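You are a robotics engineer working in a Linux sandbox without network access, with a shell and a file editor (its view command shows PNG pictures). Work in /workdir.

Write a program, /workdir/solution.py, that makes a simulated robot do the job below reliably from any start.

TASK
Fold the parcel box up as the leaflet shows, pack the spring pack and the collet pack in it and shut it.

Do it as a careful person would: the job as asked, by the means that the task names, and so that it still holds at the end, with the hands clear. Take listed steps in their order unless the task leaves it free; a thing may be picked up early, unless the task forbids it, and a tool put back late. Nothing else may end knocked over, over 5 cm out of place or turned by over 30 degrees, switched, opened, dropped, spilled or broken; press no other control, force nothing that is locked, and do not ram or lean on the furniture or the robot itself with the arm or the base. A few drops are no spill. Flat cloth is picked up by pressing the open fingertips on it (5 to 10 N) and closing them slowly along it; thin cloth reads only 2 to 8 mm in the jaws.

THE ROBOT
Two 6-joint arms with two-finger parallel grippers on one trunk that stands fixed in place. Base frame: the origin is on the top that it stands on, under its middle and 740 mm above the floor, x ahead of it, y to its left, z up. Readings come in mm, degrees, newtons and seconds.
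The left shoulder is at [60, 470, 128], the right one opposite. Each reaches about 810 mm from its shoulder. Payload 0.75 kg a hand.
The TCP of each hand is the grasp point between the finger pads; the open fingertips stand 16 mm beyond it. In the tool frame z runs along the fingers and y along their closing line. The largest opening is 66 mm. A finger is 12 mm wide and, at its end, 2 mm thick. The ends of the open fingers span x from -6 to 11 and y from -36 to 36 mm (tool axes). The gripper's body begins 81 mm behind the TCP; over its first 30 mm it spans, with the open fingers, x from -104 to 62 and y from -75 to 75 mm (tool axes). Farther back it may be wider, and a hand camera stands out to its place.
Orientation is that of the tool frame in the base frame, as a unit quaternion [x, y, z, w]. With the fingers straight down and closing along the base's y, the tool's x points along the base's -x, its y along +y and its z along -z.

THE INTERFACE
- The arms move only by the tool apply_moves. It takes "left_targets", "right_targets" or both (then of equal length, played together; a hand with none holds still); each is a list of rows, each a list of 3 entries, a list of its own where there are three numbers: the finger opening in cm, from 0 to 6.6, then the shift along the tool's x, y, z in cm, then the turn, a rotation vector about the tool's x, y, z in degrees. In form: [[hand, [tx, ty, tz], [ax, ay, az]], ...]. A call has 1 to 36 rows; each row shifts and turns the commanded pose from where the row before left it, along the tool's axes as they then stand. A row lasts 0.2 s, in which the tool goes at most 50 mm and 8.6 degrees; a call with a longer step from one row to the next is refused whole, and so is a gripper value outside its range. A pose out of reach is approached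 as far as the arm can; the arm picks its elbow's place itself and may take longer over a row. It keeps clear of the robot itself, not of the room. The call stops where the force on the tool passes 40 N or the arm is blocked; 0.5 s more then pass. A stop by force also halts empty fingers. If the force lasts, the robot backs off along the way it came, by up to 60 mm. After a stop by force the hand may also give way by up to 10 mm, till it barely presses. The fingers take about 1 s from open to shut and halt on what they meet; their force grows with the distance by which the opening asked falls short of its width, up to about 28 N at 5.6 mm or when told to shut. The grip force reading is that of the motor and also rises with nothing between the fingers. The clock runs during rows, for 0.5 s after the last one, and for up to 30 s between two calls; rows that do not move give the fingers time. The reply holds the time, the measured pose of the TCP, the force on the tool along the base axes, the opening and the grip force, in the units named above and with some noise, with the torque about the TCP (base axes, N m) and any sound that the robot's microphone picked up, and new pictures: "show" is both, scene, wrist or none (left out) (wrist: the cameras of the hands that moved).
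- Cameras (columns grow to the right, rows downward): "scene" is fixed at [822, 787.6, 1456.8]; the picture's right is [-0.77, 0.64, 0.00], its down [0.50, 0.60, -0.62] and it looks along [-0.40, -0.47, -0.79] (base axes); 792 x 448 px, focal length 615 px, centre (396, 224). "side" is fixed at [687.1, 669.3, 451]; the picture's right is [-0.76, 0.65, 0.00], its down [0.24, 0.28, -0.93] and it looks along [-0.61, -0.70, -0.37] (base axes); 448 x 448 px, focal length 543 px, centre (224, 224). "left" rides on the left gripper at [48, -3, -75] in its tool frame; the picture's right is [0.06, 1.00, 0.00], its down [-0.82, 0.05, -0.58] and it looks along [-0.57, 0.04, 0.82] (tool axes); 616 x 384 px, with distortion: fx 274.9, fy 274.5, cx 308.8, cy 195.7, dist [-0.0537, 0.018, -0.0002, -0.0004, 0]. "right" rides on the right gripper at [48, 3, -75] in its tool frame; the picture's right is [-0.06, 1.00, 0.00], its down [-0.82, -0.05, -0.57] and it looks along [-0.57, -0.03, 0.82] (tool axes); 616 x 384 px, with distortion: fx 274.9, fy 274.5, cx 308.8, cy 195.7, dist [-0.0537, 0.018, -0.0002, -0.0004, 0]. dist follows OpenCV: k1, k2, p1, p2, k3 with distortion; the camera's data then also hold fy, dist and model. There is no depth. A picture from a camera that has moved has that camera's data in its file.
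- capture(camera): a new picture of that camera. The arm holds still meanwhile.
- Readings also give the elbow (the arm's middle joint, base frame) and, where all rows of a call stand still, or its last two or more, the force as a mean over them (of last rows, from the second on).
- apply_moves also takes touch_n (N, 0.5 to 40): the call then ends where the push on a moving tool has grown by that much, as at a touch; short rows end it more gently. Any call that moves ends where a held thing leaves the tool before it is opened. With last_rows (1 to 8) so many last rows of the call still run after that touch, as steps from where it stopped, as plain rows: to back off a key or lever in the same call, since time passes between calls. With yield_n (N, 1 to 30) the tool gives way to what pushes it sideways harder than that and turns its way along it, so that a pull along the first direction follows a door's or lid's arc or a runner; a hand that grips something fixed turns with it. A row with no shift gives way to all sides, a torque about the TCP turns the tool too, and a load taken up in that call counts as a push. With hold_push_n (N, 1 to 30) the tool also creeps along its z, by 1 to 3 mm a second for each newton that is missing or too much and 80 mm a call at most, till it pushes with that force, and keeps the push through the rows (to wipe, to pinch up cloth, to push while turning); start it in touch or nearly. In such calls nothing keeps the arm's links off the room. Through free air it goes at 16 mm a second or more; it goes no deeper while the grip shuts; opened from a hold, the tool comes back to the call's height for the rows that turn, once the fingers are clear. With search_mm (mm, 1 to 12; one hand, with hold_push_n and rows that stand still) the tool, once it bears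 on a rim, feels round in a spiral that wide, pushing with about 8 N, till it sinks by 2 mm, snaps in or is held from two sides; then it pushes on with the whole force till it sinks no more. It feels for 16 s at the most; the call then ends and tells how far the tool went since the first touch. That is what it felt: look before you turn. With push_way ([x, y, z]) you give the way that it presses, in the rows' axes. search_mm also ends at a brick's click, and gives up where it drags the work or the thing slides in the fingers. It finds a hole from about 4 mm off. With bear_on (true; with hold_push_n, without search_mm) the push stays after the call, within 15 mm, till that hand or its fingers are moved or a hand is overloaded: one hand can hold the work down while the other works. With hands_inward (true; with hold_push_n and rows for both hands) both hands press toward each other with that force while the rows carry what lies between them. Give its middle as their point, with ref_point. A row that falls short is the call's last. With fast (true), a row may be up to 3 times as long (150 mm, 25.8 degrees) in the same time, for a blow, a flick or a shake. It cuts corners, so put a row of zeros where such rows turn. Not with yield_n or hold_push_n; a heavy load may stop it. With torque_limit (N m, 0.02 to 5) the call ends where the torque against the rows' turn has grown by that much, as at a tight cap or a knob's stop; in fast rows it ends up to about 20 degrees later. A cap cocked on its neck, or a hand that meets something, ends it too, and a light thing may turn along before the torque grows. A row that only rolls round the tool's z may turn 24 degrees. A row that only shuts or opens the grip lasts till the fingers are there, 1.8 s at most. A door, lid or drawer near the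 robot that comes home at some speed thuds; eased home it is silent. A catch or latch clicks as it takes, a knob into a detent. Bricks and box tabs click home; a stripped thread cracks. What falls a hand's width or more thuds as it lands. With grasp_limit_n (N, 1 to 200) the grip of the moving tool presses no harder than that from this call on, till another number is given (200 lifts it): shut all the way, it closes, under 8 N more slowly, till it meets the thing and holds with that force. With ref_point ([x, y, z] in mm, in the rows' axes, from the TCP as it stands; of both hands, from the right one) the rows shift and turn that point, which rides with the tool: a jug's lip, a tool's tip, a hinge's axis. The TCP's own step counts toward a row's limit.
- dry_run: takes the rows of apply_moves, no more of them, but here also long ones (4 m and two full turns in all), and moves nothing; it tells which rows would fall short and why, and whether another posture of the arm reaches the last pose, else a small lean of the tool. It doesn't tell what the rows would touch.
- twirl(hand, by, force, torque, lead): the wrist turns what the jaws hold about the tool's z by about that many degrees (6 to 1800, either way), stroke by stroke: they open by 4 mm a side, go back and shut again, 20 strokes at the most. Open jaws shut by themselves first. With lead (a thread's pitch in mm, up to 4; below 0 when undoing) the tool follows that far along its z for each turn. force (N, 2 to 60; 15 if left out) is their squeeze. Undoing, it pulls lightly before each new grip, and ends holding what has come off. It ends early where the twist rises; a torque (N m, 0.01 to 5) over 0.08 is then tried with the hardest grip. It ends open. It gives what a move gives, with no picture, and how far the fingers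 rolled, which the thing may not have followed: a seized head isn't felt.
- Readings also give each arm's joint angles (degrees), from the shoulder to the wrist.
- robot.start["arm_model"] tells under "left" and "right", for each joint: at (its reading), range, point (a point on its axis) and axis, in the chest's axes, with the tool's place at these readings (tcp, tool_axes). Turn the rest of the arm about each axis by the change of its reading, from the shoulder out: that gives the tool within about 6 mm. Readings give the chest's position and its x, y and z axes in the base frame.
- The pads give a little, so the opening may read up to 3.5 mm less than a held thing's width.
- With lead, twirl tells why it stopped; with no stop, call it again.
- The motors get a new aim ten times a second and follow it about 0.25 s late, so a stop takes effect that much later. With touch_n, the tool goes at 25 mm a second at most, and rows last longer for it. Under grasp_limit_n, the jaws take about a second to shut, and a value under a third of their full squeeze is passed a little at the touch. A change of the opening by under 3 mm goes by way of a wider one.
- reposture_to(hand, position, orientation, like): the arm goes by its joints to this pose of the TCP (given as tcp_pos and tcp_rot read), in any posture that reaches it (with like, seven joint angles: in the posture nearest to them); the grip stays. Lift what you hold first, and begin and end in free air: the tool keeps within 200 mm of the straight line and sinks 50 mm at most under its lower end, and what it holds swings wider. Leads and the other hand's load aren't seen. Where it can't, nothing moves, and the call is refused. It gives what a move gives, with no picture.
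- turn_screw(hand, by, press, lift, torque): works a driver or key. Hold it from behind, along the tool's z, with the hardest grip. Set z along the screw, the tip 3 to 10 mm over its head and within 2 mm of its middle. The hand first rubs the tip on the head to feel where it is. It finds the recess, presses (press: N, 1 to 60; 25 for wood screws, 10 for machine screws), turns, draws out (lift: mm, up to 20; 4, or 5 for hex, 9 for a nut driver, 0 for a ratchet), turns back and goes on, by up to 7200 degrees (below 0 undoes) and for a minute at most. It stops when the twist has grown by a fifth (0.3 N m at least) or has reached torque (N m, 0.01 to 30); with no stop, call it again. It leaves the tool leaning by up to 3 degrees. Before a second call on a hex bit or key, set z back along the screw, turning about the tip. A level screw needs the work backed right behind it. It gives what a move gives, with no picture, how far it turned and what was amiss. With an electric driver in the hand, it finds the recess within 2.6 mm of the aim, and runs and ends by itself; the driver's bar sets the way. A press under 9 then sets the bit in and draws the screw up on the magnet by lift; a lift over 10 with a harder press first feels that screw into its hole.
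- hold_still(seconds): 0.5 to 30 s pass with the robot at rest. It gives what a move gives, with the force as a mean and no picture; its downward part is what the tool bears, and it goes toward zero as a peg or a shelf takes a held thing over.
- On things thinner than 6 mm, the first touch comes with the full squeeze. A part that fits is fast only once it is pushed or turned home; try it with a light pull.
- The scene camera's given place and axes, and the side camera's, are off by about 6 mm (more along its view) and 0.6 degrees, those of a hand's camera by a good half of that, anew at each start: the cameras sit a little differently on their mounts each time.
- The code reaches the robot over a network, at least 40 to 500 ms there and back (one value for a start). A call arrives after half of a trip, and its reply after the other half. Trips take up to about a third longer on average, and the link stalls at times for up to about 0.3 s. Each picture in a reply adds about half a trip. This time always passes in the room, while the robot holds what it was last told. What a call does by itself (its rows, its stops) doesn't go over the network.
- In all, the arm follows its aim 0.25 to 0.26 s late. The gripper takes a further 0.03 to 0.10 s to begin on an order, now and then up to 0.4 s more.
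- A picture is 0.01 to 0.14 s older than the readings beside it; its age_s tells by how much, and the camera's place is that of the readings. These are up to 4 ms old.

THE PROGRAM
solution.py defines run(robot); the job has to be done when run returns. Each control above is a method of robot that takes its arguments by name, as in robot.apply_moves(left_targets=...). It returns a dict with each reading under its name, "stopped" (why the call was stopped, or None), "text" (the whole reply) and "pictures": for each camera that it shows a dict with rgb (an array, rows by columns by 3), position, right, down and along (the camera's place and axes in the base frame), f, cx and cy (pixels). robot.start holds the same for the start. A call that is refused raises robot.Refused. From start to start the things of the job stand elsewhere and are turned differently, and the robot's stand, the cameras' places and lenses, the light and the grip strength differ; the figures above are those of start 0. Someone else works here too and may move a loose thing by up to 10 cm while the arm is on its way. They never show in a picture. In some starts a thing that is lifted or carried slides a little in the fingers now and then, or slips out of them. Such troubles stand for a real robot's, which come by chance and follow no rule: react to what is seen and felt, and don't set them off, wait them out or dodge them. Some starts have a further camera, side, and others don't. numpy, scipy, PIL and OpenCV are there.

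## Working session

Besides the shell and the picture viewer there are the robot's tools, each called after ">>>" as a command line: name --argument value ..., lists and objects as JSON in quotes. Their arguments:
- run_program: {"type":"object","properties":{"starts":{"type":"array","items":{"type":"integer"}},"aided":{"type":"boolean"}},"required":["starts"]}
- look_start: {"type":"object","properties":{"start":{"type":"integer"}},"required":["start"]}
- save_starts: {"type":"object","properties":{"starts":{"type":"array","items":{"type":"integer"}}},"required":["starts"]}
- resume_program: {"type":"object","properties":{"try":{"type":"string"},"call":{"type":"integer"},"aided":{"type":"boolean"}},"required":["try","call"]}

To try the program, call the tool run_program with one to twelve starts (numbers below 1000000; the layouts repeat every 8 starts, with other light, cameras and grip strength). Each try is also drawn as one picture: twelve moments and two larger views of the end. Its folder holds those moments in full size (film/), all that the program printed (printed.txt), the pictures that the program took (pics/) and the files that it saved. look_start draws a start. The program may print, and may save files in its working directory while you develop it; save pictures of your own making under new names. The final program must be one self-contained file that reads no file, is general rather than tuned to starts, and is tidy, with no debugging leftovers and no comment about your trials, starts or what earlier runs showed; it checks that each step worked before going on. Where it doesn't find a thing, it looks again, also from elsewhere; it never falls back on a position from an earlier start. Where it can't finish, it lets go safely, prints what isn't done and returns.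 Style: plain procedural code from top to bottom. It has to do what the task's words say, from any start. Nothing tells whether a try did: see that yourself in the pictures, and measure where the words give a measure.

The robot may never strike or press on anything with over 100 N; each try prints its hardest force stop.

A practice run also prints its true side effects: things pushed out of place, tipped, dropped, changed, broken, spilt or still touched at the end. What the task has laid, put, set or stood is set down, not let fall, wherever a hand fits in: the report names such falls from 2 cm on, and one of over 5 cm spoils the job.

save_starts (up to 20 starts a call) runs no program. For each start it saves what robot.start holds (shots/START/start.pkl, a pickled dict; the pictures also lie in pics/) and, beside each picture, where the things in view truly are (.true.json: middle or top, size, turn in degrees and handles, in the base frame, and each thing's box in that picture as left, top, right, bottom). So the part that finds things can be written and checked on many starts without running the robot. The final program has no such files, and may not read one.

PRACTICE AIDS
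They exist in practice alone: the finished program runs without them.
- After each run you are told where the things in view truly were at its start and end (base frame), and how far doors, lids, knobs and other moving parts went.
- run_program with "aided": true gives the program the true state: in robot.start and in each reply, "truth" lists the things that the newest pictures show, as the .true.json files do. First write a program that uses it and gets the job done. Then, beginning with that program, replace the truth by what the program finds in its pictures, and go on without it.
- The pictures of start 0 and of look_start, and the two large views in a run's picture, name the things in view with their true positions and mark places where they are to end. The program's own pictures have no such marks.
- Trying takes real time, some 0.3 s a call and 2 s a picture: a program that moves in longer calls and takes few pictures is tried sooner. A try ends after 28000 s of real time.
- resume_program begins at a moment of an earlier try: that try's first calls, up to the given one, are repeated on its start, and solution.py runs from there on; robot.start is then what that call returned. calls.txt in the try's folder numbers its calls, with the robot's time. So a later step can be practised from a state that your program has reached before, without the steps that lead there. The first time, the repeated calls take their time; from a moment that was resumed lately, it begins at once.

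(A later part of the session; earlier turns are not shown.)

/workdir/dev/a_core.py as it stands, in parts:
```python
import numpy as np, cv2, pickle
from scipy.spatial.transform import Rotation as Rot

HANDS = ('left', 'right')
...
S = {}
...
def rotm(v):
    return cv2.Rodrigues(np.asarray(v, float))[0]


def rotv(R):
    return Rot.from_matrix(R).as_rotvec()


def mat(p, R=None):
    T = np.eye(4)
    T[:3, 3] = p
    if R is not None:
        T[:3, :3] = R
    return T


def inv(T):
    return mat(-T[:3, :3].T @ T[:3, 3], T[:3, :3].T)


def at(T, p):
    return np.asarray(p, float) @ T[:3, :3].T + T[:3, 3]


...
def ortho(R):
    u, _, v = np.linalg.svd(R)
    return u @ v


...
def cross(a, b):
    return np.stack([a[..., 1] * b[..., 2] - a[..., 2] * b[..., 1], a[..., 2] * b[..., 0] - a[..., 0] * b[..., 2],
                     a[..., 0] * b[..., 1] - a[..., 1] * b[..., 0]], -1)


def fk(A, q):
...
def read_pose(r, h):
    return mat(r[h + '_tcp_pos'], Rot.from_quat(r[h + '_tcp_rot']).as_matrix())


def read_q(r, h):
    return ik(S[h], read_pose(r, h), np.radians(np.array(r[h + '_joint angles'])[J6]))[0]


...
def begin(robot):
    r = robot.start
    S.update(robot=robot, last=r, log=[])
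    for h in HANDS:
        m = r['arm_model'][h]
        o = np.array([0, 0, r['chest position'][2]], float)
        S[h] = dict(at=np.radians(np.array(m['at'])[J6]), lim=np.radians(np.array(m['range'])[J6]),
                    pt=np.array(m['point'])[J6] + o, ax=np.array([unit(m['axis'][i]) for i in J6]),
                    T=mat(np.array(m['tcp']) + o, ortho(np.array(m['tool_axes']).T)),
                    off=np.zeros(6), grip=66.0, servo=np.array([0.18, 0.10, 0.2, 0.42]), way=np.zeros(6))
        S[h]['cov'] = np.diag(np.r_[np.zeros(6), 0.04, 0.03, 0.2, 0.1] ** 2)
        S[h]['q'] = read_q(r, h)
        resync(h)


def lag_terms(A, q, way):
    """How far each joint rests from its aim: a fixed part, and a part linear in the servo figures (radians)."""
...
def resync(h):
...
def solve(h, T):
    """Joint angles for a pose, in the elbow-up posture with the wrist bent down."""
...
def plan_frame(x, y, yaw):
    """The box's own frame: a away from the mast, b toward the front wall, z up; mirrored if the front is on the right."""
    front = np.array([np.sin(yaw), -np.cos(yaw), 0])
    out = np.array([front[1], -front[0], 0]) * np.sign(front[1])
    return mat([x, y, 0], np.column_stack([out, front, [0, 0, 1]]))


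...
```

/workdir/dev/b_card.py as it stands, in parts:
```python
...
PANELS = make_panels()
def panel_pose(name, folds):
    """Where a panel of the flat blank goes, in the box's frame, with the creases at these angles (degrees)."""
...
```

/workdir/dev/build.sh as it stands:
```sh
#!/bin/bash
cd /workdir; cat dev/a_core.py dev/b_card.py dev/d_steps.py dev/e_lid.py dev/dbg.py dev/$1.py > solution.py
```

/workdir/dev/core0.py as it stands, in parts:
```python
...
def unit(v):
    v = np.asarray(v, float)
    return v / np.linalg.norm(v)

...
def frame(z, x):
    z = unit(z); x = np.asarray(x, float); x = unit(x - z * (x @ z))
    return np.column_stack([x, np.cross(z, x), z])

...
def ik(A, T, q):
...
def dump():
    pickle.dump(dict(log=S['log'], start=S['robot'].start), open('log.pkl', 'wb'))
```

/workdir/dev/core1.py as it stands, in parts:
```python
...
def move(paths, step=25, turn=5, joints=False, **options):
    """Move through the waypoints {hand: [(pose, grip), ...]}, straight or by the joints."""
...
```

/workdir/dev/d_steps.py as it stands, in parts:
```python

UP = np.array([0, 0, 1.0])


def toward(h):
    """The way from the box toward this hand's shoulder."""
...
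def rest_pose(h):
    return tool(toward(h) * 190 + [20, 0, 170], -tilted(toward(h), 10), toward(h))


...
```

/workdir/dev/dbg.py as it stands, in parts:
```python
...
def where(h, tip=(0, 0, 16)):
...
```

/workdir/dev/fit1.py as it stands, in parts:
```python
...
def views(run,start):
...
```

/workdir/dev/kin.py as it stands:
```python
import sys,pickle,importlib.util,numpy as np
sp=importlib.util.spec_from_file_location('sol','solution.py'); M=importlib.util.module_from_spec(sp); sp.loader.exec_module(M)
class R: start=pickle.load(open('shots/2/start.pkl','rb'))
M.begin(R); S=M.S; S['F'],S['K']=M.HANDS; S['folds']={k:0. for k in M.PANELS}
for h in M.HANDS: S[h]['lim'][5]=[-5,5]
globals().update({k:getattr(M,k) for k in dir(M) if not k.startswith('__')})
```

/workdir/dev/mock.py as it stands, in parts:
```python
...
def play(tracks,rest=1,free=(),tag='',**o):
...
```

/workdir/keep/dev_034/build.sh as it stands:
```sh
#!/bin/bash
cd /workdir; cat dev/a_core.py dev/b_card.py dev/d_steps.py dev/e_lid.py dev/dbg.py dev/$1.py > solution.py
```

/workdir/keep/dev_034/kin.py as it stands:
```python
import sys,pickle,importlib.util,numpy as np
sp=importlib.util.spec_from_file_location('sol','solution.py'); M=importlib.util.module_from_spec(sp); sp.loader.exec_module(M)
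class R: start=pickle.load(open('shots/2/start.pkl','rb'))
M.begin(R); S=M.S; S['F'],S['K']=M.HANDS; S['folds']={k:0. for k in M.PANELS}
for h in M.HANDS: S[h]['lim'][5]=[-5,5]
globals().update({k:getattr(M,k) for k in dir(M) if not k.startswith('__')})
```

View /workdir/m.png

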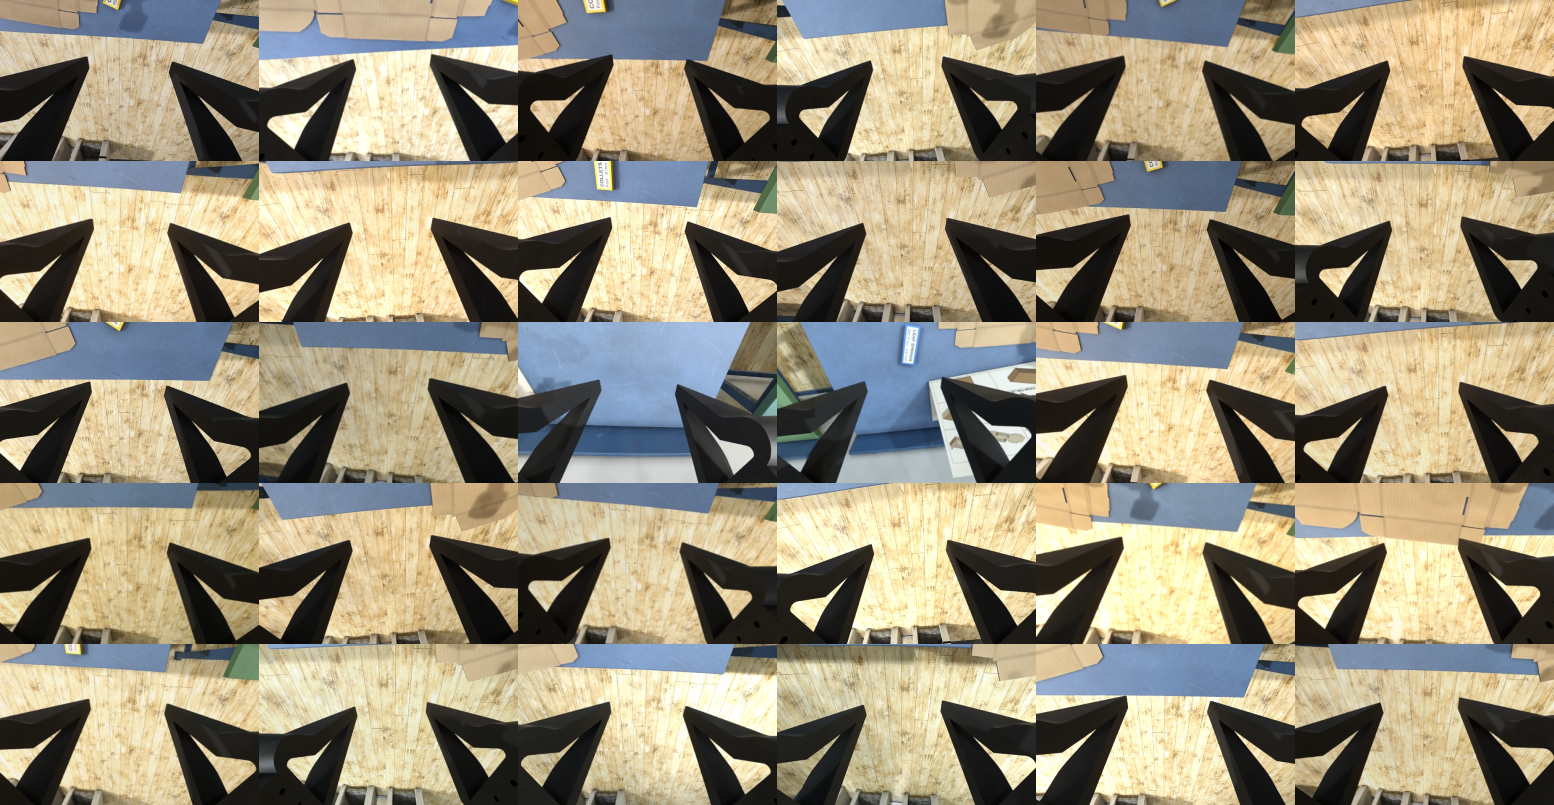

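```bash
cd /workdir; cat dev/fit1.py | head -50; python3 - <<'EOF'
import pickle,numpy as np,cv2,json
np.set_printoptions(suppress=True,linewidth=200,precision=2)
for i in (0,6,7,12,13,15):
    s=pickle.load(open(f'shots/{i}/start.pkl','rb'))
    for h in ('left','right'):
        d=s['pictures'][h]; im=d['rgb'].astype(int)
        print(i,h,{k:v for k,v in d.items() if k in('f','fy','cx','cy','dist','model','age_s')}, im[190:200,40:60].mean((0,1)), np.percentile(im[175:200,20:120].max(2),[50,99]))
print(s['pictures']['scene'].keys())
print([t for t in json.load(open('shots/7/pics/000_scene.true.json'))['things'] if t['name']=='leaflet'])
EOF
grep -l "leaflet middle" -r runs/*/printed.txt | head -2; python3 - <<'EOF'
import json,glob
for f in sorted(glob.glob('/workdir/shots/*/pics/*.true.json')):
    for t in json.load(open(f))['things']:
        if 'leaf' in t['name']: print(f[15:40],t['centre'],t['size'],t['yaw'],t.get('tilt'))
EOF
```

```text
import sys; sys.path.insert(0,'dev')
from fit0 import *
from scipy.optimize import least_squares
half=[(0,-208.8),(33,-208.8),(35,-211.7),(66,-211.7),(68,-208.8),(86.8,-208.8),(88.8,-152),(94.5,-152),(132.8,-152),(142.5,-133),(142.5,-93),(145,-93),(145,93),(142.5,93),(142.5,133),(132.8,152),(94.5,152),(88,155),(100,158),(116,176),(131,204),(131,308),(88,325),(87,332.6),(81,332.6),(68.5,376.6),(0,376.6)]
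def edges(half):
    E=[(a,b) for a,b in zip(half,half[1:]) if a!=(94.5,152) and a!=(88.8,-152)]
    E+=[((88.8,-160),(88.8,-150))][:0]
    return E
def samples2(E,step=4):
    P=[];N=[];I=[];U=[]
    for i,(a,b) in enumerate(E):
        a=np.array(a,float);b=np.array(b,float);L=np.linalg.norm(b-a)
        if L<12: continue
        for s in np.linspace(3,L-3,int(L/step)):
            p=a+(b-a)*s/L;n=np.array([(b-a)[1],-(b-a)[0]])/L
            P+=[[p[0],p[1],3],[-p[0],p[1],3]];N+=[[n[0],n[1],0],[-n[0],n[1],0]];I+=[i,i];U+=[s/L]*2
    return np.array(P),np.array(N),np.array(I),np.array(U)
def measure(d,T,P,N,w=4):
    rgb=d['rgb'].astype(np.float32)
    F=gaussian_filter(rgb[...,0]-.5*rgb[...,2],.6); V=rgb.sum(2)
    dark=cv2.dilate(cv2.morphologyEx((V<130).astype(np.uint8),cv2.MORPH_OPEN,np.ones((9,9))),np.ones((15,15)))
    q=(P-T[:3,3])@T[:3,:3]
    idx=np.where((q[:,2]>40)&(np.hypot(q[:,0],q[:,1])<1.6*q[:,2]))[0]
    p=P[idx];n=N[idx]
    uv=proj(d,T,p); t=proj(d,T,p+np.cross(n,[0,0,1]))-uv; t/=np.linalg.norm(t,axis=1)[:,None]
    nn=np.stack([t[:,1],-t[:,0]],1); nn*=np.sign(((proj(d,T,p+n)-uv)*nn).sum(1))[:,None]
    s=np.arange(-w,w+.1,.5); xy=uv[:,None]+s[None,:,None]*nn[:,None]
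    f=map_coordinates(F,[xy[...,1],xy[...,0]],order=1,cval=np.nan)
    g=np.nan_to_num(f[:,:-2]-f[:,2:]); k=np.clip(g.argmax(1),1,g.shape[1]-2); i=np.arange(len(k))
    den=g[i,k-1]-2*g[i,k]+g[i,k+1]
    off=s[1:-1][k]+np.clip(.25*(g[i,k-1]-g[i,k+1])/np.where(den<-1e-6,den,-1e6),-.5,.5)
    good=(g[i,k]>14)&(map_coordinates(dark,[uv[:,1],uv[:,0]],order=0,cval=1)==0)
    return idx[good],(uv+off[:,None]*nn)[good],nn[good]
E=edges(half)+[((94.5,-95),(94.5,-150)),((94.5,150),(94.5,95)),((91.5,-148),(91.5,-98)),((91.5,98),(91.5,148)),((33,-87),(69,-87)),((69,-92),(33,-92))]
P,N,I,U=samples2(E)
def views(run,start):
    L=pickle.load(open(run+'/log.pkl','rb'))
    B=boxT(start); P0,N0=samples(half); V=[]
    prev={h:read_q(L['start'],h) for h in HANDS}
    for l in L['log']:
        h=l['h']; q=read_q(l['r'],h); dq=q-prev[h]; prev[h]=q
        if not l['r'].get('pictures'): continue
        d=l['r']['pictures'][h]; T0=inv(B)@camT(d)
        T,n,m,sd=fit(d,T0,P0,N0)
        if n>40 and m<1: V.append(dict(h=h,d=d,T=T,T0=T0,q=q,dq=dq,tcp=inv(B)@read_pose(l['r'],h),cmd=inv(B)@l['cmd'][h]))
    return V,L['start'],B
if __name__=='__main__':
    V,start,B=views('runs/004_start2',2)
    nE=len(E); e=np.zeros((nE,2))
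    for rep in range(4):
0 left {'f': 274.9, 'cx': 308.8, 'cy': 195.7, 'fy': 274.5, 'dist': array([-0.05,  0.02, -0.  , -0.  ,  0.  ]), 'model': 'radial', 'age_s': 0.094} [32.49 30.39 29.43] [ 34.   200.01]
0 right {'f': 274.9, 'cx': 308.8, 'cy': 195.7, 'fy': 274.5, 'dist': array([-0.05,  0.02, -0.  , -0.  ,  0.  ]), 'model': 'radial', 'age_s': 0.125} [248.38 245.53 222.88] [252. 255.]
6 left {'f': 274.9, 'cx': 308.8, 'cy': 195.7, 'fy': 274.5, 'dist': array([-0.05,  0.02, -0.  , -0.  ,  0.  ]), 'model': 'radial', 'age_s': 0.095} [40.31 36.37 32.47] [ 40. 252.]
6 right {'f': 274.9, 'cx': 308.8, 'cy': 195.7, 'fy': 274.5, 'dist': array([-0.05,  0.02, -0.  , -0.  ,  0.  ]), 'model': 'radial', 'age_s': 0.11} [124.57 117.11  95.78] [170. 195.]
7 left {'f': 274.9, 'cx': 308.8, 'cy': 195.7, 'fy': 274.5, 'dist': array([-0.05,  0.02, -0.  , -0.  ,  0.  ]), 'model': 'radial', 'age_s': 0.121} [51.06 48.02 45.51] [56. 62.]
7 right {'f': 274.9, 'cx': 308.8, 'cy': 195.7, 'fy': 274.5, 'dist': array([-0.05,  0.02, -0.  , -0.  ,  0.  ]), 'model': 'radial', 'age_s': 0.125} [54.2  56.99 45.72] [ 51. 173.]
12 left {'f': 274.9, 'cx': 308.8, 'cy': 195.7, 'fy': 274.5, 'dist': array([-0.05,  0.02, -0.  , -0.  ,  0.  ]), 'model': 'radial', 'age_s': 0.026} [27.98 24.5  18.16] [30. 55.]
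12 right {'f': 274.9, 'cx': 308.8, 'cy': 195.7, 'fy': 274.5, 'dist': array([-0.05,  0.02, -0.  , -0.  ,  0.  ]), 'model': 'radial', 'age_s': 0.029} [233.91 230.06 199.32] [234. 244.]
13 left {'f': 274.9, 'cx': 308.8, 'cy': 195.7, 'fy': 274.5, 'dist': array([-0.05,  0.02, -0.  , -0.  ,  0.  ]), 'model': 'radial', 'age_s': 0.042} [46.72 46.08 42.54] [ 46.   226.01]
13 right {'f': 274.9, 'cx': 308.8, 'cy': 195.7, 'fy': 274.5, 'dist': array([-0.05,  0.02, -0.  , -0.  ,  0.  ]), 'model': 'radial', 'age_s': 0.029} [109.49 107.71  92.5 ] [165.   215.01]
15 left {'f': 274.9, 'cx': 308.8, 'cy': 195.7, 'fy': 274.5, 'dist': array([-0.05,  0.02, -0.  , -0.  ,  0.  ]), 'model': 'radial', 'age_s': 0.099} [27.45 26.27 24.48] [28.   87.01]
15 right {'f': 274.9, 'cx': 308.8, 'cy': 195.7, 'fy': 274.5, 'dist': array([-0.05,  0.02, -0.  , -0.  ,  0.  ]), 'model': 'radial', 'age_s': 0.105} [57.95 66.67 42.31] [120. 159.]
dict_keys(['position', 'right', 'down', 'along', 'f', 'cx', 'cy', 'age_s', 'rgb'])
[{'name': 'leaflet', 'centre': [475.0, -22.0, 133.0], 'size': [420.0, 193.0, 265.0], 'yaw': -86.0, 'tilt': 0, 'foot_top_z': [0.0, 265.0], 'box': [375, 36, 565, 213]}]
15/pics/000_left.true.jso [475.0, -22.0, 133.0] [420.0, 193.0, 265.0] -86.0 0
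15/pics/000_right.true.js [475.0, -22.0, 133.0] [420.0, 193.0, 265.0] -86.0 0
15/pics/000_scene.true.js [475.0, -22.0, 133.0] [420.0, 193.0, 265.0] -86.0 0
15/pics/000_side.true.jso [475.0, -22.0, 133.0] [420.0, 193.0, 265.0] -86.0 0
7/pics/000_left.true.json [475.0, -22.0, 133.0] [420.0, 193.0, 265.0] -86.0 0
7/pics/000_right.true.jso [475.0, -22.0, 133.0] [420.0, 193.0, 265.0] -86.0 0
7/pics/000_scene.true.jso [475.0, -22.0, 133.0] [420.0, 193.0, 265.0] -86.0 0
7/pics/000_side.true.json [475.0, -22.0, 133.0] [420.0, 193.0, 265.0] -86.0 0
```

```bash
cd /workdir; cat > dev/c_see.py <<'EOF'


def make_rims():
    """A map of the flat blank's panels (1 mm a pixel), and points along their rims: panel, place, way out, cut or creased."""
    chart, rims = np.full((620, 320), 255, np.uint8), []
    for i, (name, (_, _, _, outline)) in enumerate(PANELS.items()):
        poly = np.array(outline, float)
        cv2.fillPoly(chart, [np.int32((poly + CHART) * 16)], i, shift=4)
        sense = np.sign(cv2.contourArea(np.float32(poly), True))
        creases = [(point, out) for n, (parent, point, out, _) in PANELS.items() if parent and name in (n, parent)]
        for p, q in zip(poly, np.roll(poly, -1, 0)):
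            length = np.linalg.norm(q - p)
            way = (q - p) / length
            cut = not any(np.abs((np.array([p, q]) - point) @ out).max() < 0.01 for point, out in creases)
            if length > 12:
                rims += [[i, *(p + s * way), sense * way[1], -sense * way[0], cut] for s in np.linspace(3, length - 3, int(length / 5))]
    return chart, np.array(rims)


CHART = np.array([160, 390])
MAP, RIMS = make_rims()


def all_panels(box, folds):
    return np.array([box @ panel_pose(name, folds) for name in PANELS])


def pixel(image, uv, outside=0):
    u, v = np.rint(uv[..., 0]).astype(int), np.rint(uv[..., 1]).astype(int)
    inside = (u >= 0) & (v >= 0) & (u < image.shape[1]) & (v < image.shape[0])
    return np.where(inside, image[v * inside, u * inside], outside)


def make_view(picture, T=None):
    """A picture with its camera, and maps of what looks like card, like the bench and like the robot."""
    if T is None:
        T = mat(picture['position'], ortho(np.column_stack([picture[k] for k in ('right', 'down', 'along')])))
    rgb = np.float32(picture['rgb'])
    soft = cv2.GaussianBlur(rgb, (0, 0), 0.8)
    warm, light = (soft[..., 0] - soft[..., 2]) / (soft.sum(2) + 30), soft.max(2)
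    dark = cv2.morphologyEx(np.uint8((light < 70) & (warm > -0.06)), cv2.MORPH_OPEN, np.ones((7, 7)))
    return dict(T=T, rgb=soft, f=np.array([picture['f'], picture.get('fy', picture['f'])]), centre=np.array([picture['cx'], picture['cy']]),
                dist=picture.get('dist', np.zeros(5)), card=(warm > 0.05) & (light > 60), bench=warm < -0.04,
                free=cv2.dilate(dark, np.ones((7, 7))) == 0, shade=cv2.GaussianBlur(rgb[..., 0] - 0.5 * rgb[..., 2], (0, 0), 0.6))


def project(view, T, points):
    p = (points - T[:3, 3]) @ T[:3, :3]
    x = p[..., :2] / np.maximum(p[..., 2:], 1)
    r = np.minimum((x * x).sum(-1, keepdims=True), 3)
    return view['centre'] + view['f'] * x * (1 + r * (view['dist'][0] + r * view['dist'][1]))


def rays(view, T, uv):
    x = y = (uv - view['centre']) / view['f']
    for _ in range(4):
        r = np.minimum((x * x).sum(-1, keepdims=True), 3)
        x = y / (1 + r * (view['dist'][0] + r * view['dist'][1]))
    return np.concatenate([x, np.ones_like(x[..., :1])], -1) @ T[:3, :3].T


def first_hit(poses, eye, ways):
    """Which panel each ray meets first (-1: none)."""
    depth, which = np.full(len(ways), np.inf), np.full(len(ways), -1)
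    for i, P in enumerate(poses):
        o, d = at(inv(P), eye), ways @ P[:3, :3]
        t = (3 * (o[2] > 1.5) - o[2]) / np.where(np.abs(d[:, 2]) > 1e-6, d[:, 2], 1e-6)
        hit = (pixel(MAP, o[:2] + t[:, None] * d[:, :2] + CHART, 255) == i) & (t > 0) & (t < depth)
        depth[hit], which[hit] = t[hit], i
    return which


def rim_points(poses, panel, local):
    return np.einsum('nij,nj->ni', poses[panel, :3, :3], local) + poses[panel, :3, 3]


def rims_in_view(view, T, poses):
    """The rim points that should show as edges: their panel, place on it, pixel, way out in the picture, and whether bench lies beyond."""
    panel, eye = RIMS[:, 0].astype(int), T[:3, 3]
    eyes = np.array([at(inv(P), eye) for P in poses])[panel]
    local, out = np.c_[RIMS[:, 1:3], 3.0 * (eyes[:, 2] > 1.5)], np.c_[RIMS[:, 3:5], np.zeros(len(RIMS))]
    uv, beside, beyond, under = (project(view, T, rim_points(poses, panel, p)) for p in (local, local + cross(out, UP), local + out, local * [1, 1, -1] + 3 * UP))
    normal = (beside - uv)[:, ::-1] * [1, -1]
    normal *= (np.sign(((beyond - uv) * normal).sum(1)) / (np.linalg.norm(normal, axis=1) + 1e-9))[:, None]
    thick = ((under - uv) * normal).sum(1)
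    inner, outer = (first_hit(poses, eye, rays(view, T, uv + d[:, None] * normal)) for d in (np.full(len(uv), -3.0), np.maximum(thick, 0) + 3))
    edge = first_hit(poses, eye, rays(view, T, uv - normal))
    ahead = (rim_points(poses, panel, local) - eye) @ T[:3, 2] > 30
    keep = ahead & (inner == panel) & (edge == panel) & ((outer < 0) | (RIMS[:, 5] > 0) & (thick > 1) & (outer != panel))
    return panel[keep], local[keep], uv[keep], normal[keep], outer[keep] < 0


def find_edges(view, uv, normal, clear, width):
    """Where the card's face ends along each normal, and which of these edges are real ones."""
    steps = np.arange(-width - 0.5, width + 0.6, 0.5)
    line = np.float32(uv[:, None] + steps[:, None] * normal[:, None])
    shade = cv2.remap(view['shade'], line[..., 0], line[..., 1], cv2.INTER_LINEAR, borderMode=cv2.BORDER_REPLICATE)
    line, normals = line[:, 1:-1], normal[:, None]
    drop = (shade[:, :-2] - shade[:, 2:]) / (np.abs(shade[:, :-2]) + 25)
    bench = pixel(view['bench'], line + 3 * normals) | pixel(view['bench'], line + 7 * normals)
    sound = pixel(view['free'], line) & pixel(view['card'], line - 2.5 * normals) & (bench | ~clear[:, None])
    best, rows = np.clip((drop * sound * (1 - 0.3 * (steps[1:-1] / width) ** 2)).argmax(1), 1, drop.shape[1] - 2), np.arange(len(uv))
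    slope = shade[:, :-2] - shade[:, 2:]
    before, peak, after = (slope[rows, best + i] for i in (-1, 0, 1))
    shift = steps[1:-1][best] + np.clip(0.25 * (after - before) / np.maximum(2 * peak - before - after, 1e-3), -0.7, 0.7)
    return uv + shift[:, None] * normal, (sound[rows, best] > 0) & (drop[rows, best] > 0.08)


def shifted(box, a, b, turn):
    return box @ mat([a, b, 0], rotm([0, 0, turn]))


def search_box(view, box, folds, reach, turns, margin):
    """The place near box where most of its outline has card inside and bench outside, and the share of it that does."""
    grid = np.arange(-reach, reach + 1, margin)
    shifts = np.stack(np.meshgrid(grid, grid, [0]), -1).reshape(-1, 1, 3)
    best = 0, box
    for turn in np.radians(turns):
        B = shifted(box, 0, 0, turn)
        poses = all_panels(B, folds)
        panel, local, _, normal, clear = rims_in_view(view, view['T'], poses)
        points, normal = rim_points(poses, panel, local)[clear][::3], normal[clear][::3]
        uv = project(view, view['T'], points + shifts)
        step = normal * (margin * view['f'][0] / np.linalg.norm(points - view['T'][:3, 3], axis=1))[:, None]
        score = (pixel(view['card'], uv - step) & pixel(view['bench'], uv + step)).sum(1) / max(len(points), 40)
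        if score.max() > best[0]:
            best = score.max(), mat(shifts[score.argmax(), 0]) @ B
    return best


def fit_edges(views, box, folds, loose, slack, widths):
    """Fit the box's place, the loose creases (name: degrees) and the cameras (slack: mm, degrees) to the edges in the views."""
    names = [n for n in loose if n in PANELS]
    spread = np.r_[np.array(loose.get('box', (0, 0)))[[0, 0, 1]] * [1, 1, np.pi / 180], [loose[n] for n in names],
                   np.tile(np.repeat([slack[0], np.radians(slack[1])], 3), len(views))]

    def state(x):
        x = x * spread
        return (shifted(box, *x[:3]), {**folds, **{n: folds[n] + d for n, d in zip(names, x[3:])}},
                [v['T'] @ mat(c[:3], rotm(c[3:])) for v, c in zip(views, x[3 + len(names):].reshape(-1, 6))])

    def misses(x):
        B, angles, cameras = state(x)
        poses = all_panels(B, angles)
        return np.concatenate([((project(v, T, rim_points(poses, panel, local)) - uv) * normal).sum(1)
                               for v, T, (panel, local, uv, normal) in zip(views, cameras, matches)])

    x, unit_steps = np.zeros(len(spread)), np.eye(len(spread))
    for width in widths:
        B, angles, cameras = state(x)
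        matches, expected = [], []
        for v, T in zip(views, cameras):
            panel, local, uv, normal, clear = rims_in_view(v, T, all_panels(B, angles))
            found, real = find_edges(v, uv, normal, clear, width)
            matches.append((panel[real], local[real], found[real], normal[real]))
            expected.append(panel[pixel(v['free'], uv) > 0])
        r = misses(x)
        J = np.column_stack([(misses(x + 0.01 * e) - r) / 0.01 for e in unit_steps])
        step, noise = np.zeros(len(x)), max(0.6, width / 4)
        for scale in (3, 2, 1, 1):
            weight = 1 / (1 + ((r + J @ step) / noise / scale) ** 2) ** 2 / (2 * noise) ** 2
            H = J.T @ (J * weight[:, None]) + unit_steps
            step = -np.linalg.solve(H, J.T @ (weight * r) + x)
        x += step
    good = np.concatenate([m[0] for m in matches])[np.abs(misses(x)) < 1.2]
    B, angles, cameras = state(x)
    return dict(box=B, folds=angles, cameras=cameras, cover=np.linalg.inv(H) * np.outer(spread, spread),
                seen=np.bincount(good, minlength=len(PANELS)), expected=np.bincount(np.concatenate(expected), minlength=len(PANELS)))


def camera_pose(h, q, off=None, mount=None):
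    A = S[h]
    return fk(A, q + (A['off'] if off is None else off))[0] @ (A['mount'] if mount is None else mount)


def calibrate(shots, box):
    """Work out each arm's joint offsets and camera mount, and the blank's place, from views (hand, joints, picture) of the flat blank."""
    sights = []
    for h, q, picture in shots:
        view = make_view(picture, camera_pose(h, q))
        _, near = search_box(view, box, S['folds'], 64, np.arange(-9, 10, 1.5), 8)
        fit = fit_edges([view], near, S['folds'], {}, (12, 4), (16, 12, 8, 6, 4, 3, 2, 2))
        if fit['seen'].sum() > 50:
            cover = fit['cover'][-6:, -6:] + np.diag(np.repeat([0.2, 0.001], 3) ** 2)
            sights.append((h, q, inv(near) @ fit['cameras'][0], np.linalg.cholesky(np.linalg.inv(cover)).T))
    spread = np.r_[np.tile(np.r_[np.full(6, 0.035), 3, 3, 3, 0.006, 0.006, 0.006], 2), 100, 100, 0.5]

    def state(x):
        x = x * spread
        return {h: (y[:6], S[h]['mount'] @ mat(y[6:9], rotm(y[9:]))) for h, y in zip(HANDS, x[:24].reshape(2, 12))}, shifted(box, *x[24:])

    def misses(x):
        arms, B = state(x)
        errors = [(inv(B @ T) @ camera_pose(h, q, *arms[h]), L) for h, q, T, L in sights]
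        return np.concatenate([L @ np.r_[D[:3, 3], rotv(D[:3, :3])] for D, L in errors] + [x])

    result = least_squares(misses, least_squares(misses, np.zeros(27), loss='soft_l1').x, loss='cauchy', f_scale=2.5)
    agree = [s[0] for s, miss in zip(sights, result.fun[:-27].reshape(-1, 6)) if np.abs(miss).max() < 5]
    S['dbg'] = result, sights
    return (*state(result.x), min(agree.count(h) for h in HANDS))
EOF
python3 - <<'EOF'
s=open('/workdir/dev/a_core.py').read()
s=s.replace("from scipy.spatial.transform import Rotation as Rot\n","from scipy.optimize import least_squares\nfrom scipy.spatial.transform import Rotation as Rot\n").replace("S = {}\n","UP = np.array([0, 0, 1.0])\nS = {}\n")
s=s.replace("        S[h]['q'] = read_q(r, h)\n        resync(h)\n","        S[h]['q'] = read_q(r, h)\n        if h in r['pictures']:\n            S[h]['mount'] = inv(read_pose(r, h)) @ make_view(r['pictures'][h])['T']\n        resync(h)\n")
open('/workdir/dev/a_core.py','w').write(s)
s=open('/workdir/dev/d_steps.py').read().replace("UP = np.array([0, 0, 1.0])\n\n\n","")
open('/workdir/dev/d_steps.py','w').write(s)
EOF
sed -i 's#dev/b_card.py#dev/b_card.py dev/c_see.py#' dev/build.sh; dev/build.sh exp8
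cat > /tmp/t.py <<'EOF'
exec(open('dev/kin.py').read())
import time
np.set_printoptions(precision=2)
for i in range(6):
    class R: start=pickle.load(open(f'shots/{i}/start.pkl','rb'))
    begin(R); print(i,*[(S[h]['mount'][:3,3],np.degrees(rotv(S[h]['mount'][:3,:3]))) for h in HANDS])
L=pickle.load(open('runs/004_start2/log.pkl','rb'))
R.start=L['start']; begin(R)
shots=[(l['h'],read_q(l['r'],l['h']),l['r']['pictures'][l['h']]) for l in L['log'] if l['r'].get('pictures')]
for sub in (shots,shots[::4],shots[1::4],shots[2::4]):
    t=time.time(); arms,B,n=calibrate(sub,plan_frame(200,0,np.radians(178)))
    print(len(sub),len(S['dbg'][1]),n,round(time.time()-t,1),B[:2,3],np.degrees(np.arctan2(B[1,0],B[0,0])),np.median(np.abs(S['dbg'][0].fun)))
    for h in HANDS: print('  ',np.degrees(arms[h][0]),arms[h][1][:3,3],np.degrees(rotv(arms[h][1][:3,:3])))
EOF
python3 /tmp/t.py
```

```text
0 (array([ 47.69,  -3.  , -74.32]), array([-28.23, -26.5 ,  83.64])) (array([ 48.54,   3.35, -74.76]), array([-26.97, -28.49,  90.28]))
1 (array([ 48.29,  -3.2 , -74.52]), array([-28.12, -26.47,  83.61])) (array([ 46.73,   2.89, -73.95]), array([-26.99, -28.49,  90.31]))
2 (array([ 47.74,  -2.45, -74.53]), array([-27.96, -26.47,  83.52])) (array([ 48.74,   3.04, -74.82]), array([-26.87, -28.57,  90.26]))
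3 (array([ 48.4 ,  -2.3 , -74.72]), array([-28.08, -26.46,  83.58])) (array([ 48.45,   2.55, -74.72]), array([-26.87, -28.51,  90.17]))
4 (array([ 48.19,  -2.55, -74.22]), array([-28.11, -26.52,  83.47])) (array([ 48.5 ,   2.45, -74.71]), array([-26.82, -28.5 ,  90.14]))
5 (array([ 48.04,  -2.45, -74.42]), array([-28.05, -26.42,  83.54])) (array([ 47.89,   2.25, -73.21]), array([-26.79, -28.45,  90.15]))Traceback (most recent call last):
  File "/tmp/t.py", line 7, in <module>
    L=pickle.load(open('runs/004_start2/log.pkl','rb'))
                  ~~~~^^^^^^^^^^^^^^^^^^^^^^^^^^^^^^^^
FileNotFoundError: [Errno 2] No such file or directory: 'runs/004_start2/log.pkl'
```

```bash
cd /workdir; cat > dev/design.py <<'EOF'
exec(open('dev/kin.py').read())
for h in HANDS: S[h]['lim'][5]=[-3.05,3.05]
rng=np.random.default_rng(0)
pic=R.start['pictures']; V={h:make_view(pic[h]) for h in HANDS}
for h in HANDS:
    V[h]['free']=cv2.erode(np.uint8(V[h]['free']),np.ones((21,21)))>0
    V[h]['free'][330:]=False
boxes=[plan_frame(170,0,np.radians(175)),plan_frame(230,0,np.radians(195)),plan_frame(170,0,0)]
body=np.array([[x,y,z] for x,y,z in [(-110,22,-92),(-110,-22,-92),(-110,22,-140),(-110,-22,-140),(62,22,-72),(62,-22,-72),(25,75,-76),(25,-75,-76),(-37,75,-76),(-37,-75,-76),(-37,75,-104),(-37,-75,-104),(0,36,16),(0,-36,16)]+[(x,y,z) for x in(-40,40) for y in(-40,40) for z in(-180,-235)]])
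def okay(q):
    T,pts,_=fk(S['left'],q); P=at(T,body)
    return P[:,1].min()>55 and P[:,2].min()>90 and (P[:,0]+50+.3*P[:,2]).min()>0 and ((P[:,0]<350+.3*P[:,2])|(P[:,1]>290)|(P[:,2]>300)).all() and np.hypot(P[:,0],P[:,1]).min()>70 and np.hypot(P[:,0]-60,P[:,1]-470).min()>110 and q[4]>.45 and q[4]<2.05 and q[2]>.5 and q[2]<2.7 and abs(q[5])<2.6
sp=np.r_[np.tile(np.r_[np.full(6,.035),3,3,3,.006,.006,.006],2),100,100,.5]
def cam(h,q,x):
    y=(x*sp)[:24].reshape(2,12)[HANDS.index(h)]
    return fk(S[h],q+y[:6])[0]@S[h]['mount']@mat(y[6:9],rotm(y[9:]))
def info(q,B):
    H=np.zeros((27,27)); poses=all_panels(B,S['folds']); nmin=999
    for h in HANDS:
        v=V[h]; T=cam(h,q,np.zeros(27)); panel,local,uv,n,clear=rims_in_view(v,T,poses)
        P=rim_points(poses,panel,local); k=(pixel(v['free'],uv)>0)&clear&(P[:,0]<320)&(np.hypot(P[:,0],P[:,1])>60); P,n=P[k],n[k]; nmin=min(nmin,k.sum())
        if k.sum()<30: continue
        f=lambda c:(project(v,T@mat(c[:3],rotm(c[3:])),P)*n).sum(1)
        J=np.column_stack([(f(1e-4*e)-f(0*e))/1e-4 for e in np.eye(6)])
        C=np.linalg.inv(J.T@J/1.2**2+1e-6*np.eye(6))+np.diag(np.repeat([.2,.001],3)**2)
        def g(x):
            D=inv(shifted(B,*(x*sp)[24:])@inv(B)@T)@cam(h,q,x); return np.r_[D[:3,3],rotv(D[:3,:3])]
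        G=np.column_stack([g(1e-3*e)/1e-3 for e in np.eye(27)]); H+=G.T@np.linalg.inv(C)@G
    return H,nmin
work=[]
for a,b,z,u,x in [(140,-70,3,(0,0,-1),(0,1,0)),(-140,70,3,(0,0,-1),(0,1,0)),(0,200,3,(0,0,-1),(-1,0,0)),(90,110,30,(0,0,-1),(-1,0,0)),(-90,110,30,(0,0,-1),(0,1,0)),(0,-40,3,(0,-.6,-.8),(0,1,0)),(100,250,150,(-.5,-.7,-.5),(-1,0,0)),(-90,60,150,(.5,-.6,-.6),(0,1,-1))]:
    work.append(solve('left',mat([220+a,b,z+16],frame(u,x))))
def tipJ(B):
    G=[]
    for h in HANDS:
        for q in work:
            def g(x):
                y=(x*sp)[:24].reshape(2,12)[HANDS.index(h)]
                return at(inv(shifted(B,*(x*sp)[24:]))@fk(S[h],q+y[:6])[0],[0,0,16])
            G.append(np.column_stack([(g(1e-3*e)-g(0*e))/1e-3 for e in np.eye(27)]))
    return np.vstack(G)
GJ=[tipJ(B) for B in boxes]
cands=[]
while len(cands)<260:
    tgt=np.array([rng.uniform(130,280),rng.uniform(-20,200),0]); d=unit([rng.uniform(-.9,.9),rng.uniform(-1.2,.5),-1]); D=rng.uniform(220,450)
    a=rng.uniform(-np.pi,np.pi); Rc=frame(d,[np.cos(a),np.sin(a),0])@rotm([-.25,0,0])
    T=mat(tgt-D*d,Rc)@inv(S['left']['mount'])
    if T[2,2]>-.45: continue
    q,miss=ik(S['left'],T,[.8,0,1.6,0,1.2,0])
    if miss>1 or not okay(q): continue
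    I=[info(q,B) for B in boxes]
    if min(i[1] for i in I)<60: continue
    cands.append((q,[i[0] for i in I],min(i[1] for i in I)))
def cost(ids):
    return np.mean([np.sqrt(np.mean(np.einsum('ij,ji->i',G,np.linalg.solve(np.eye(27)+sum(cands[i][1][k] for i in ids),G.T)))*3) for k,G in enumerate(GJ)])
for n in (3,4,5,6,8):
    ids=list(range(n))
    for rep in range(3):
        for j in range(n): ids[j]=min(range(len(cands)),key=lambda i:cost(ids[:j]+[i]+ids[j+1:])+9*(i in ids[:j]+ids[j+1:]))
    print(n,round(cost(ids),2))
    if n in(5,6):
        for i in sorted(ids,key=lambda i:cands[i][0][5]): T=fk(S['left'],cands[i][0])[0]; print(np.degrees(cands[i][0]).round().astype(int).tolist(),cands[i][2],T[:3,3].round(),T[:3,2].round(1))
EOF
time python3 dev/design.py
```

```text
IKMISS solve left 19 [ 61.  70.   2.  -0. 103. -29.]
3 0.73
4 0.55
5 0.48
[46, 16, 81, 15, 86, -128] 100 [317. 125. 175.] [-0.2 -0.1 -1. ]
[108, 1, 124, -50, 75, -54] 89 [113. 158. 125.] [ 0.7 -0.1 -0.7]
[4, 2, 125, 46, 90, -16] 127 [278. 312. 137.] [-0.5 -0.7 -0.6]
[114, -7, 128, -53, 71, 24] 124 [ 84. 153. 147.] [ 0.7 -0.3 -0.7]
[63, -8, 118, 30, 55, 72] 95 [150. 113. 156.] [-0.2 -0.4 -0.9]
6 0.43
[46, 16, 81, 15, 86, -128] 100 [317. 125. 175.] [-0.2 -0.1 -1. ]
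[23, 3, 115, 33, 87, -85] 150 [269. 267. 134.] [-0.5 -0.4 -0.8]
[108, 1, 124, -50, 75, -54] 89 [113. 158. 125.] [ 0.7 -0.1 -0.7]
[114, -7, 128, -53, 71, 24] 124 [ 84. 153. 147.] [ 0.7 -0.3 -0.7]
[-21, -24, 144, 57, 90, 50] 105 [248. 362. 182.] [ 0.  -0.9 -0.5]
[63, -8, 118, 30, 55, 72] 95 [150. 113. 156.] [-0.2 -0.4 -0.9]
8 0.37
real	0m19.183s
user	0m19.303s
sys	0m0.048s
```

```bash
cd /workdir; cat > dev/exp9.py <<'EOF'


SURVEY = np.radians([[-21, -24, 144, 57, 90, 50], [23, 3, 115, 33, 87, -85], [46, 16, 81, 15, 86, -128],
                     [108, 1, 124, -50, 75, -54], [114, -7, 128, -53, 71, 24], [63, -8, 118, 30, 55, 72]])


def swing(ends, **options):
    n = 1 + int(max(np.degrees(np.abs(q - S[h]['goal']).max()) for h, q in ends.items()) / 7)
    return play({h: [(S[h]['goal'] + (q - S[h]['goal']) * k / n, 66) for k in range(1, n + 1)] for h, q in ends.items()}, free=list(ends), **options)


def run(robot):
    begin(robot)
    S['folds'] = {k: 0.0 for k in PANELS}
    if robot.start.get('mock'):
        S['mock'], S['box'] = True, robot.box
    try:
        for i, q in enumerate(SURVEY):
            swing({h: q for h in HANDS}, rest=2, show='both' if i == 0 else 'wrist')
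        S['box'] = plan_frame(210, 0, np.pi)
        S['F'], S['K'] = HANDS
        move({h: [(rest_pose(h), 66)] for h in HANDS}, joints=True, free=HANDS, rest=2, show='wrist')
    finally:
        dump()
EOF
dev/build.sh exp9; for s in 0 7; do python3 dev/mock.py $s; done
```

```text
calls 7 time 27
calls 7 time 25
```

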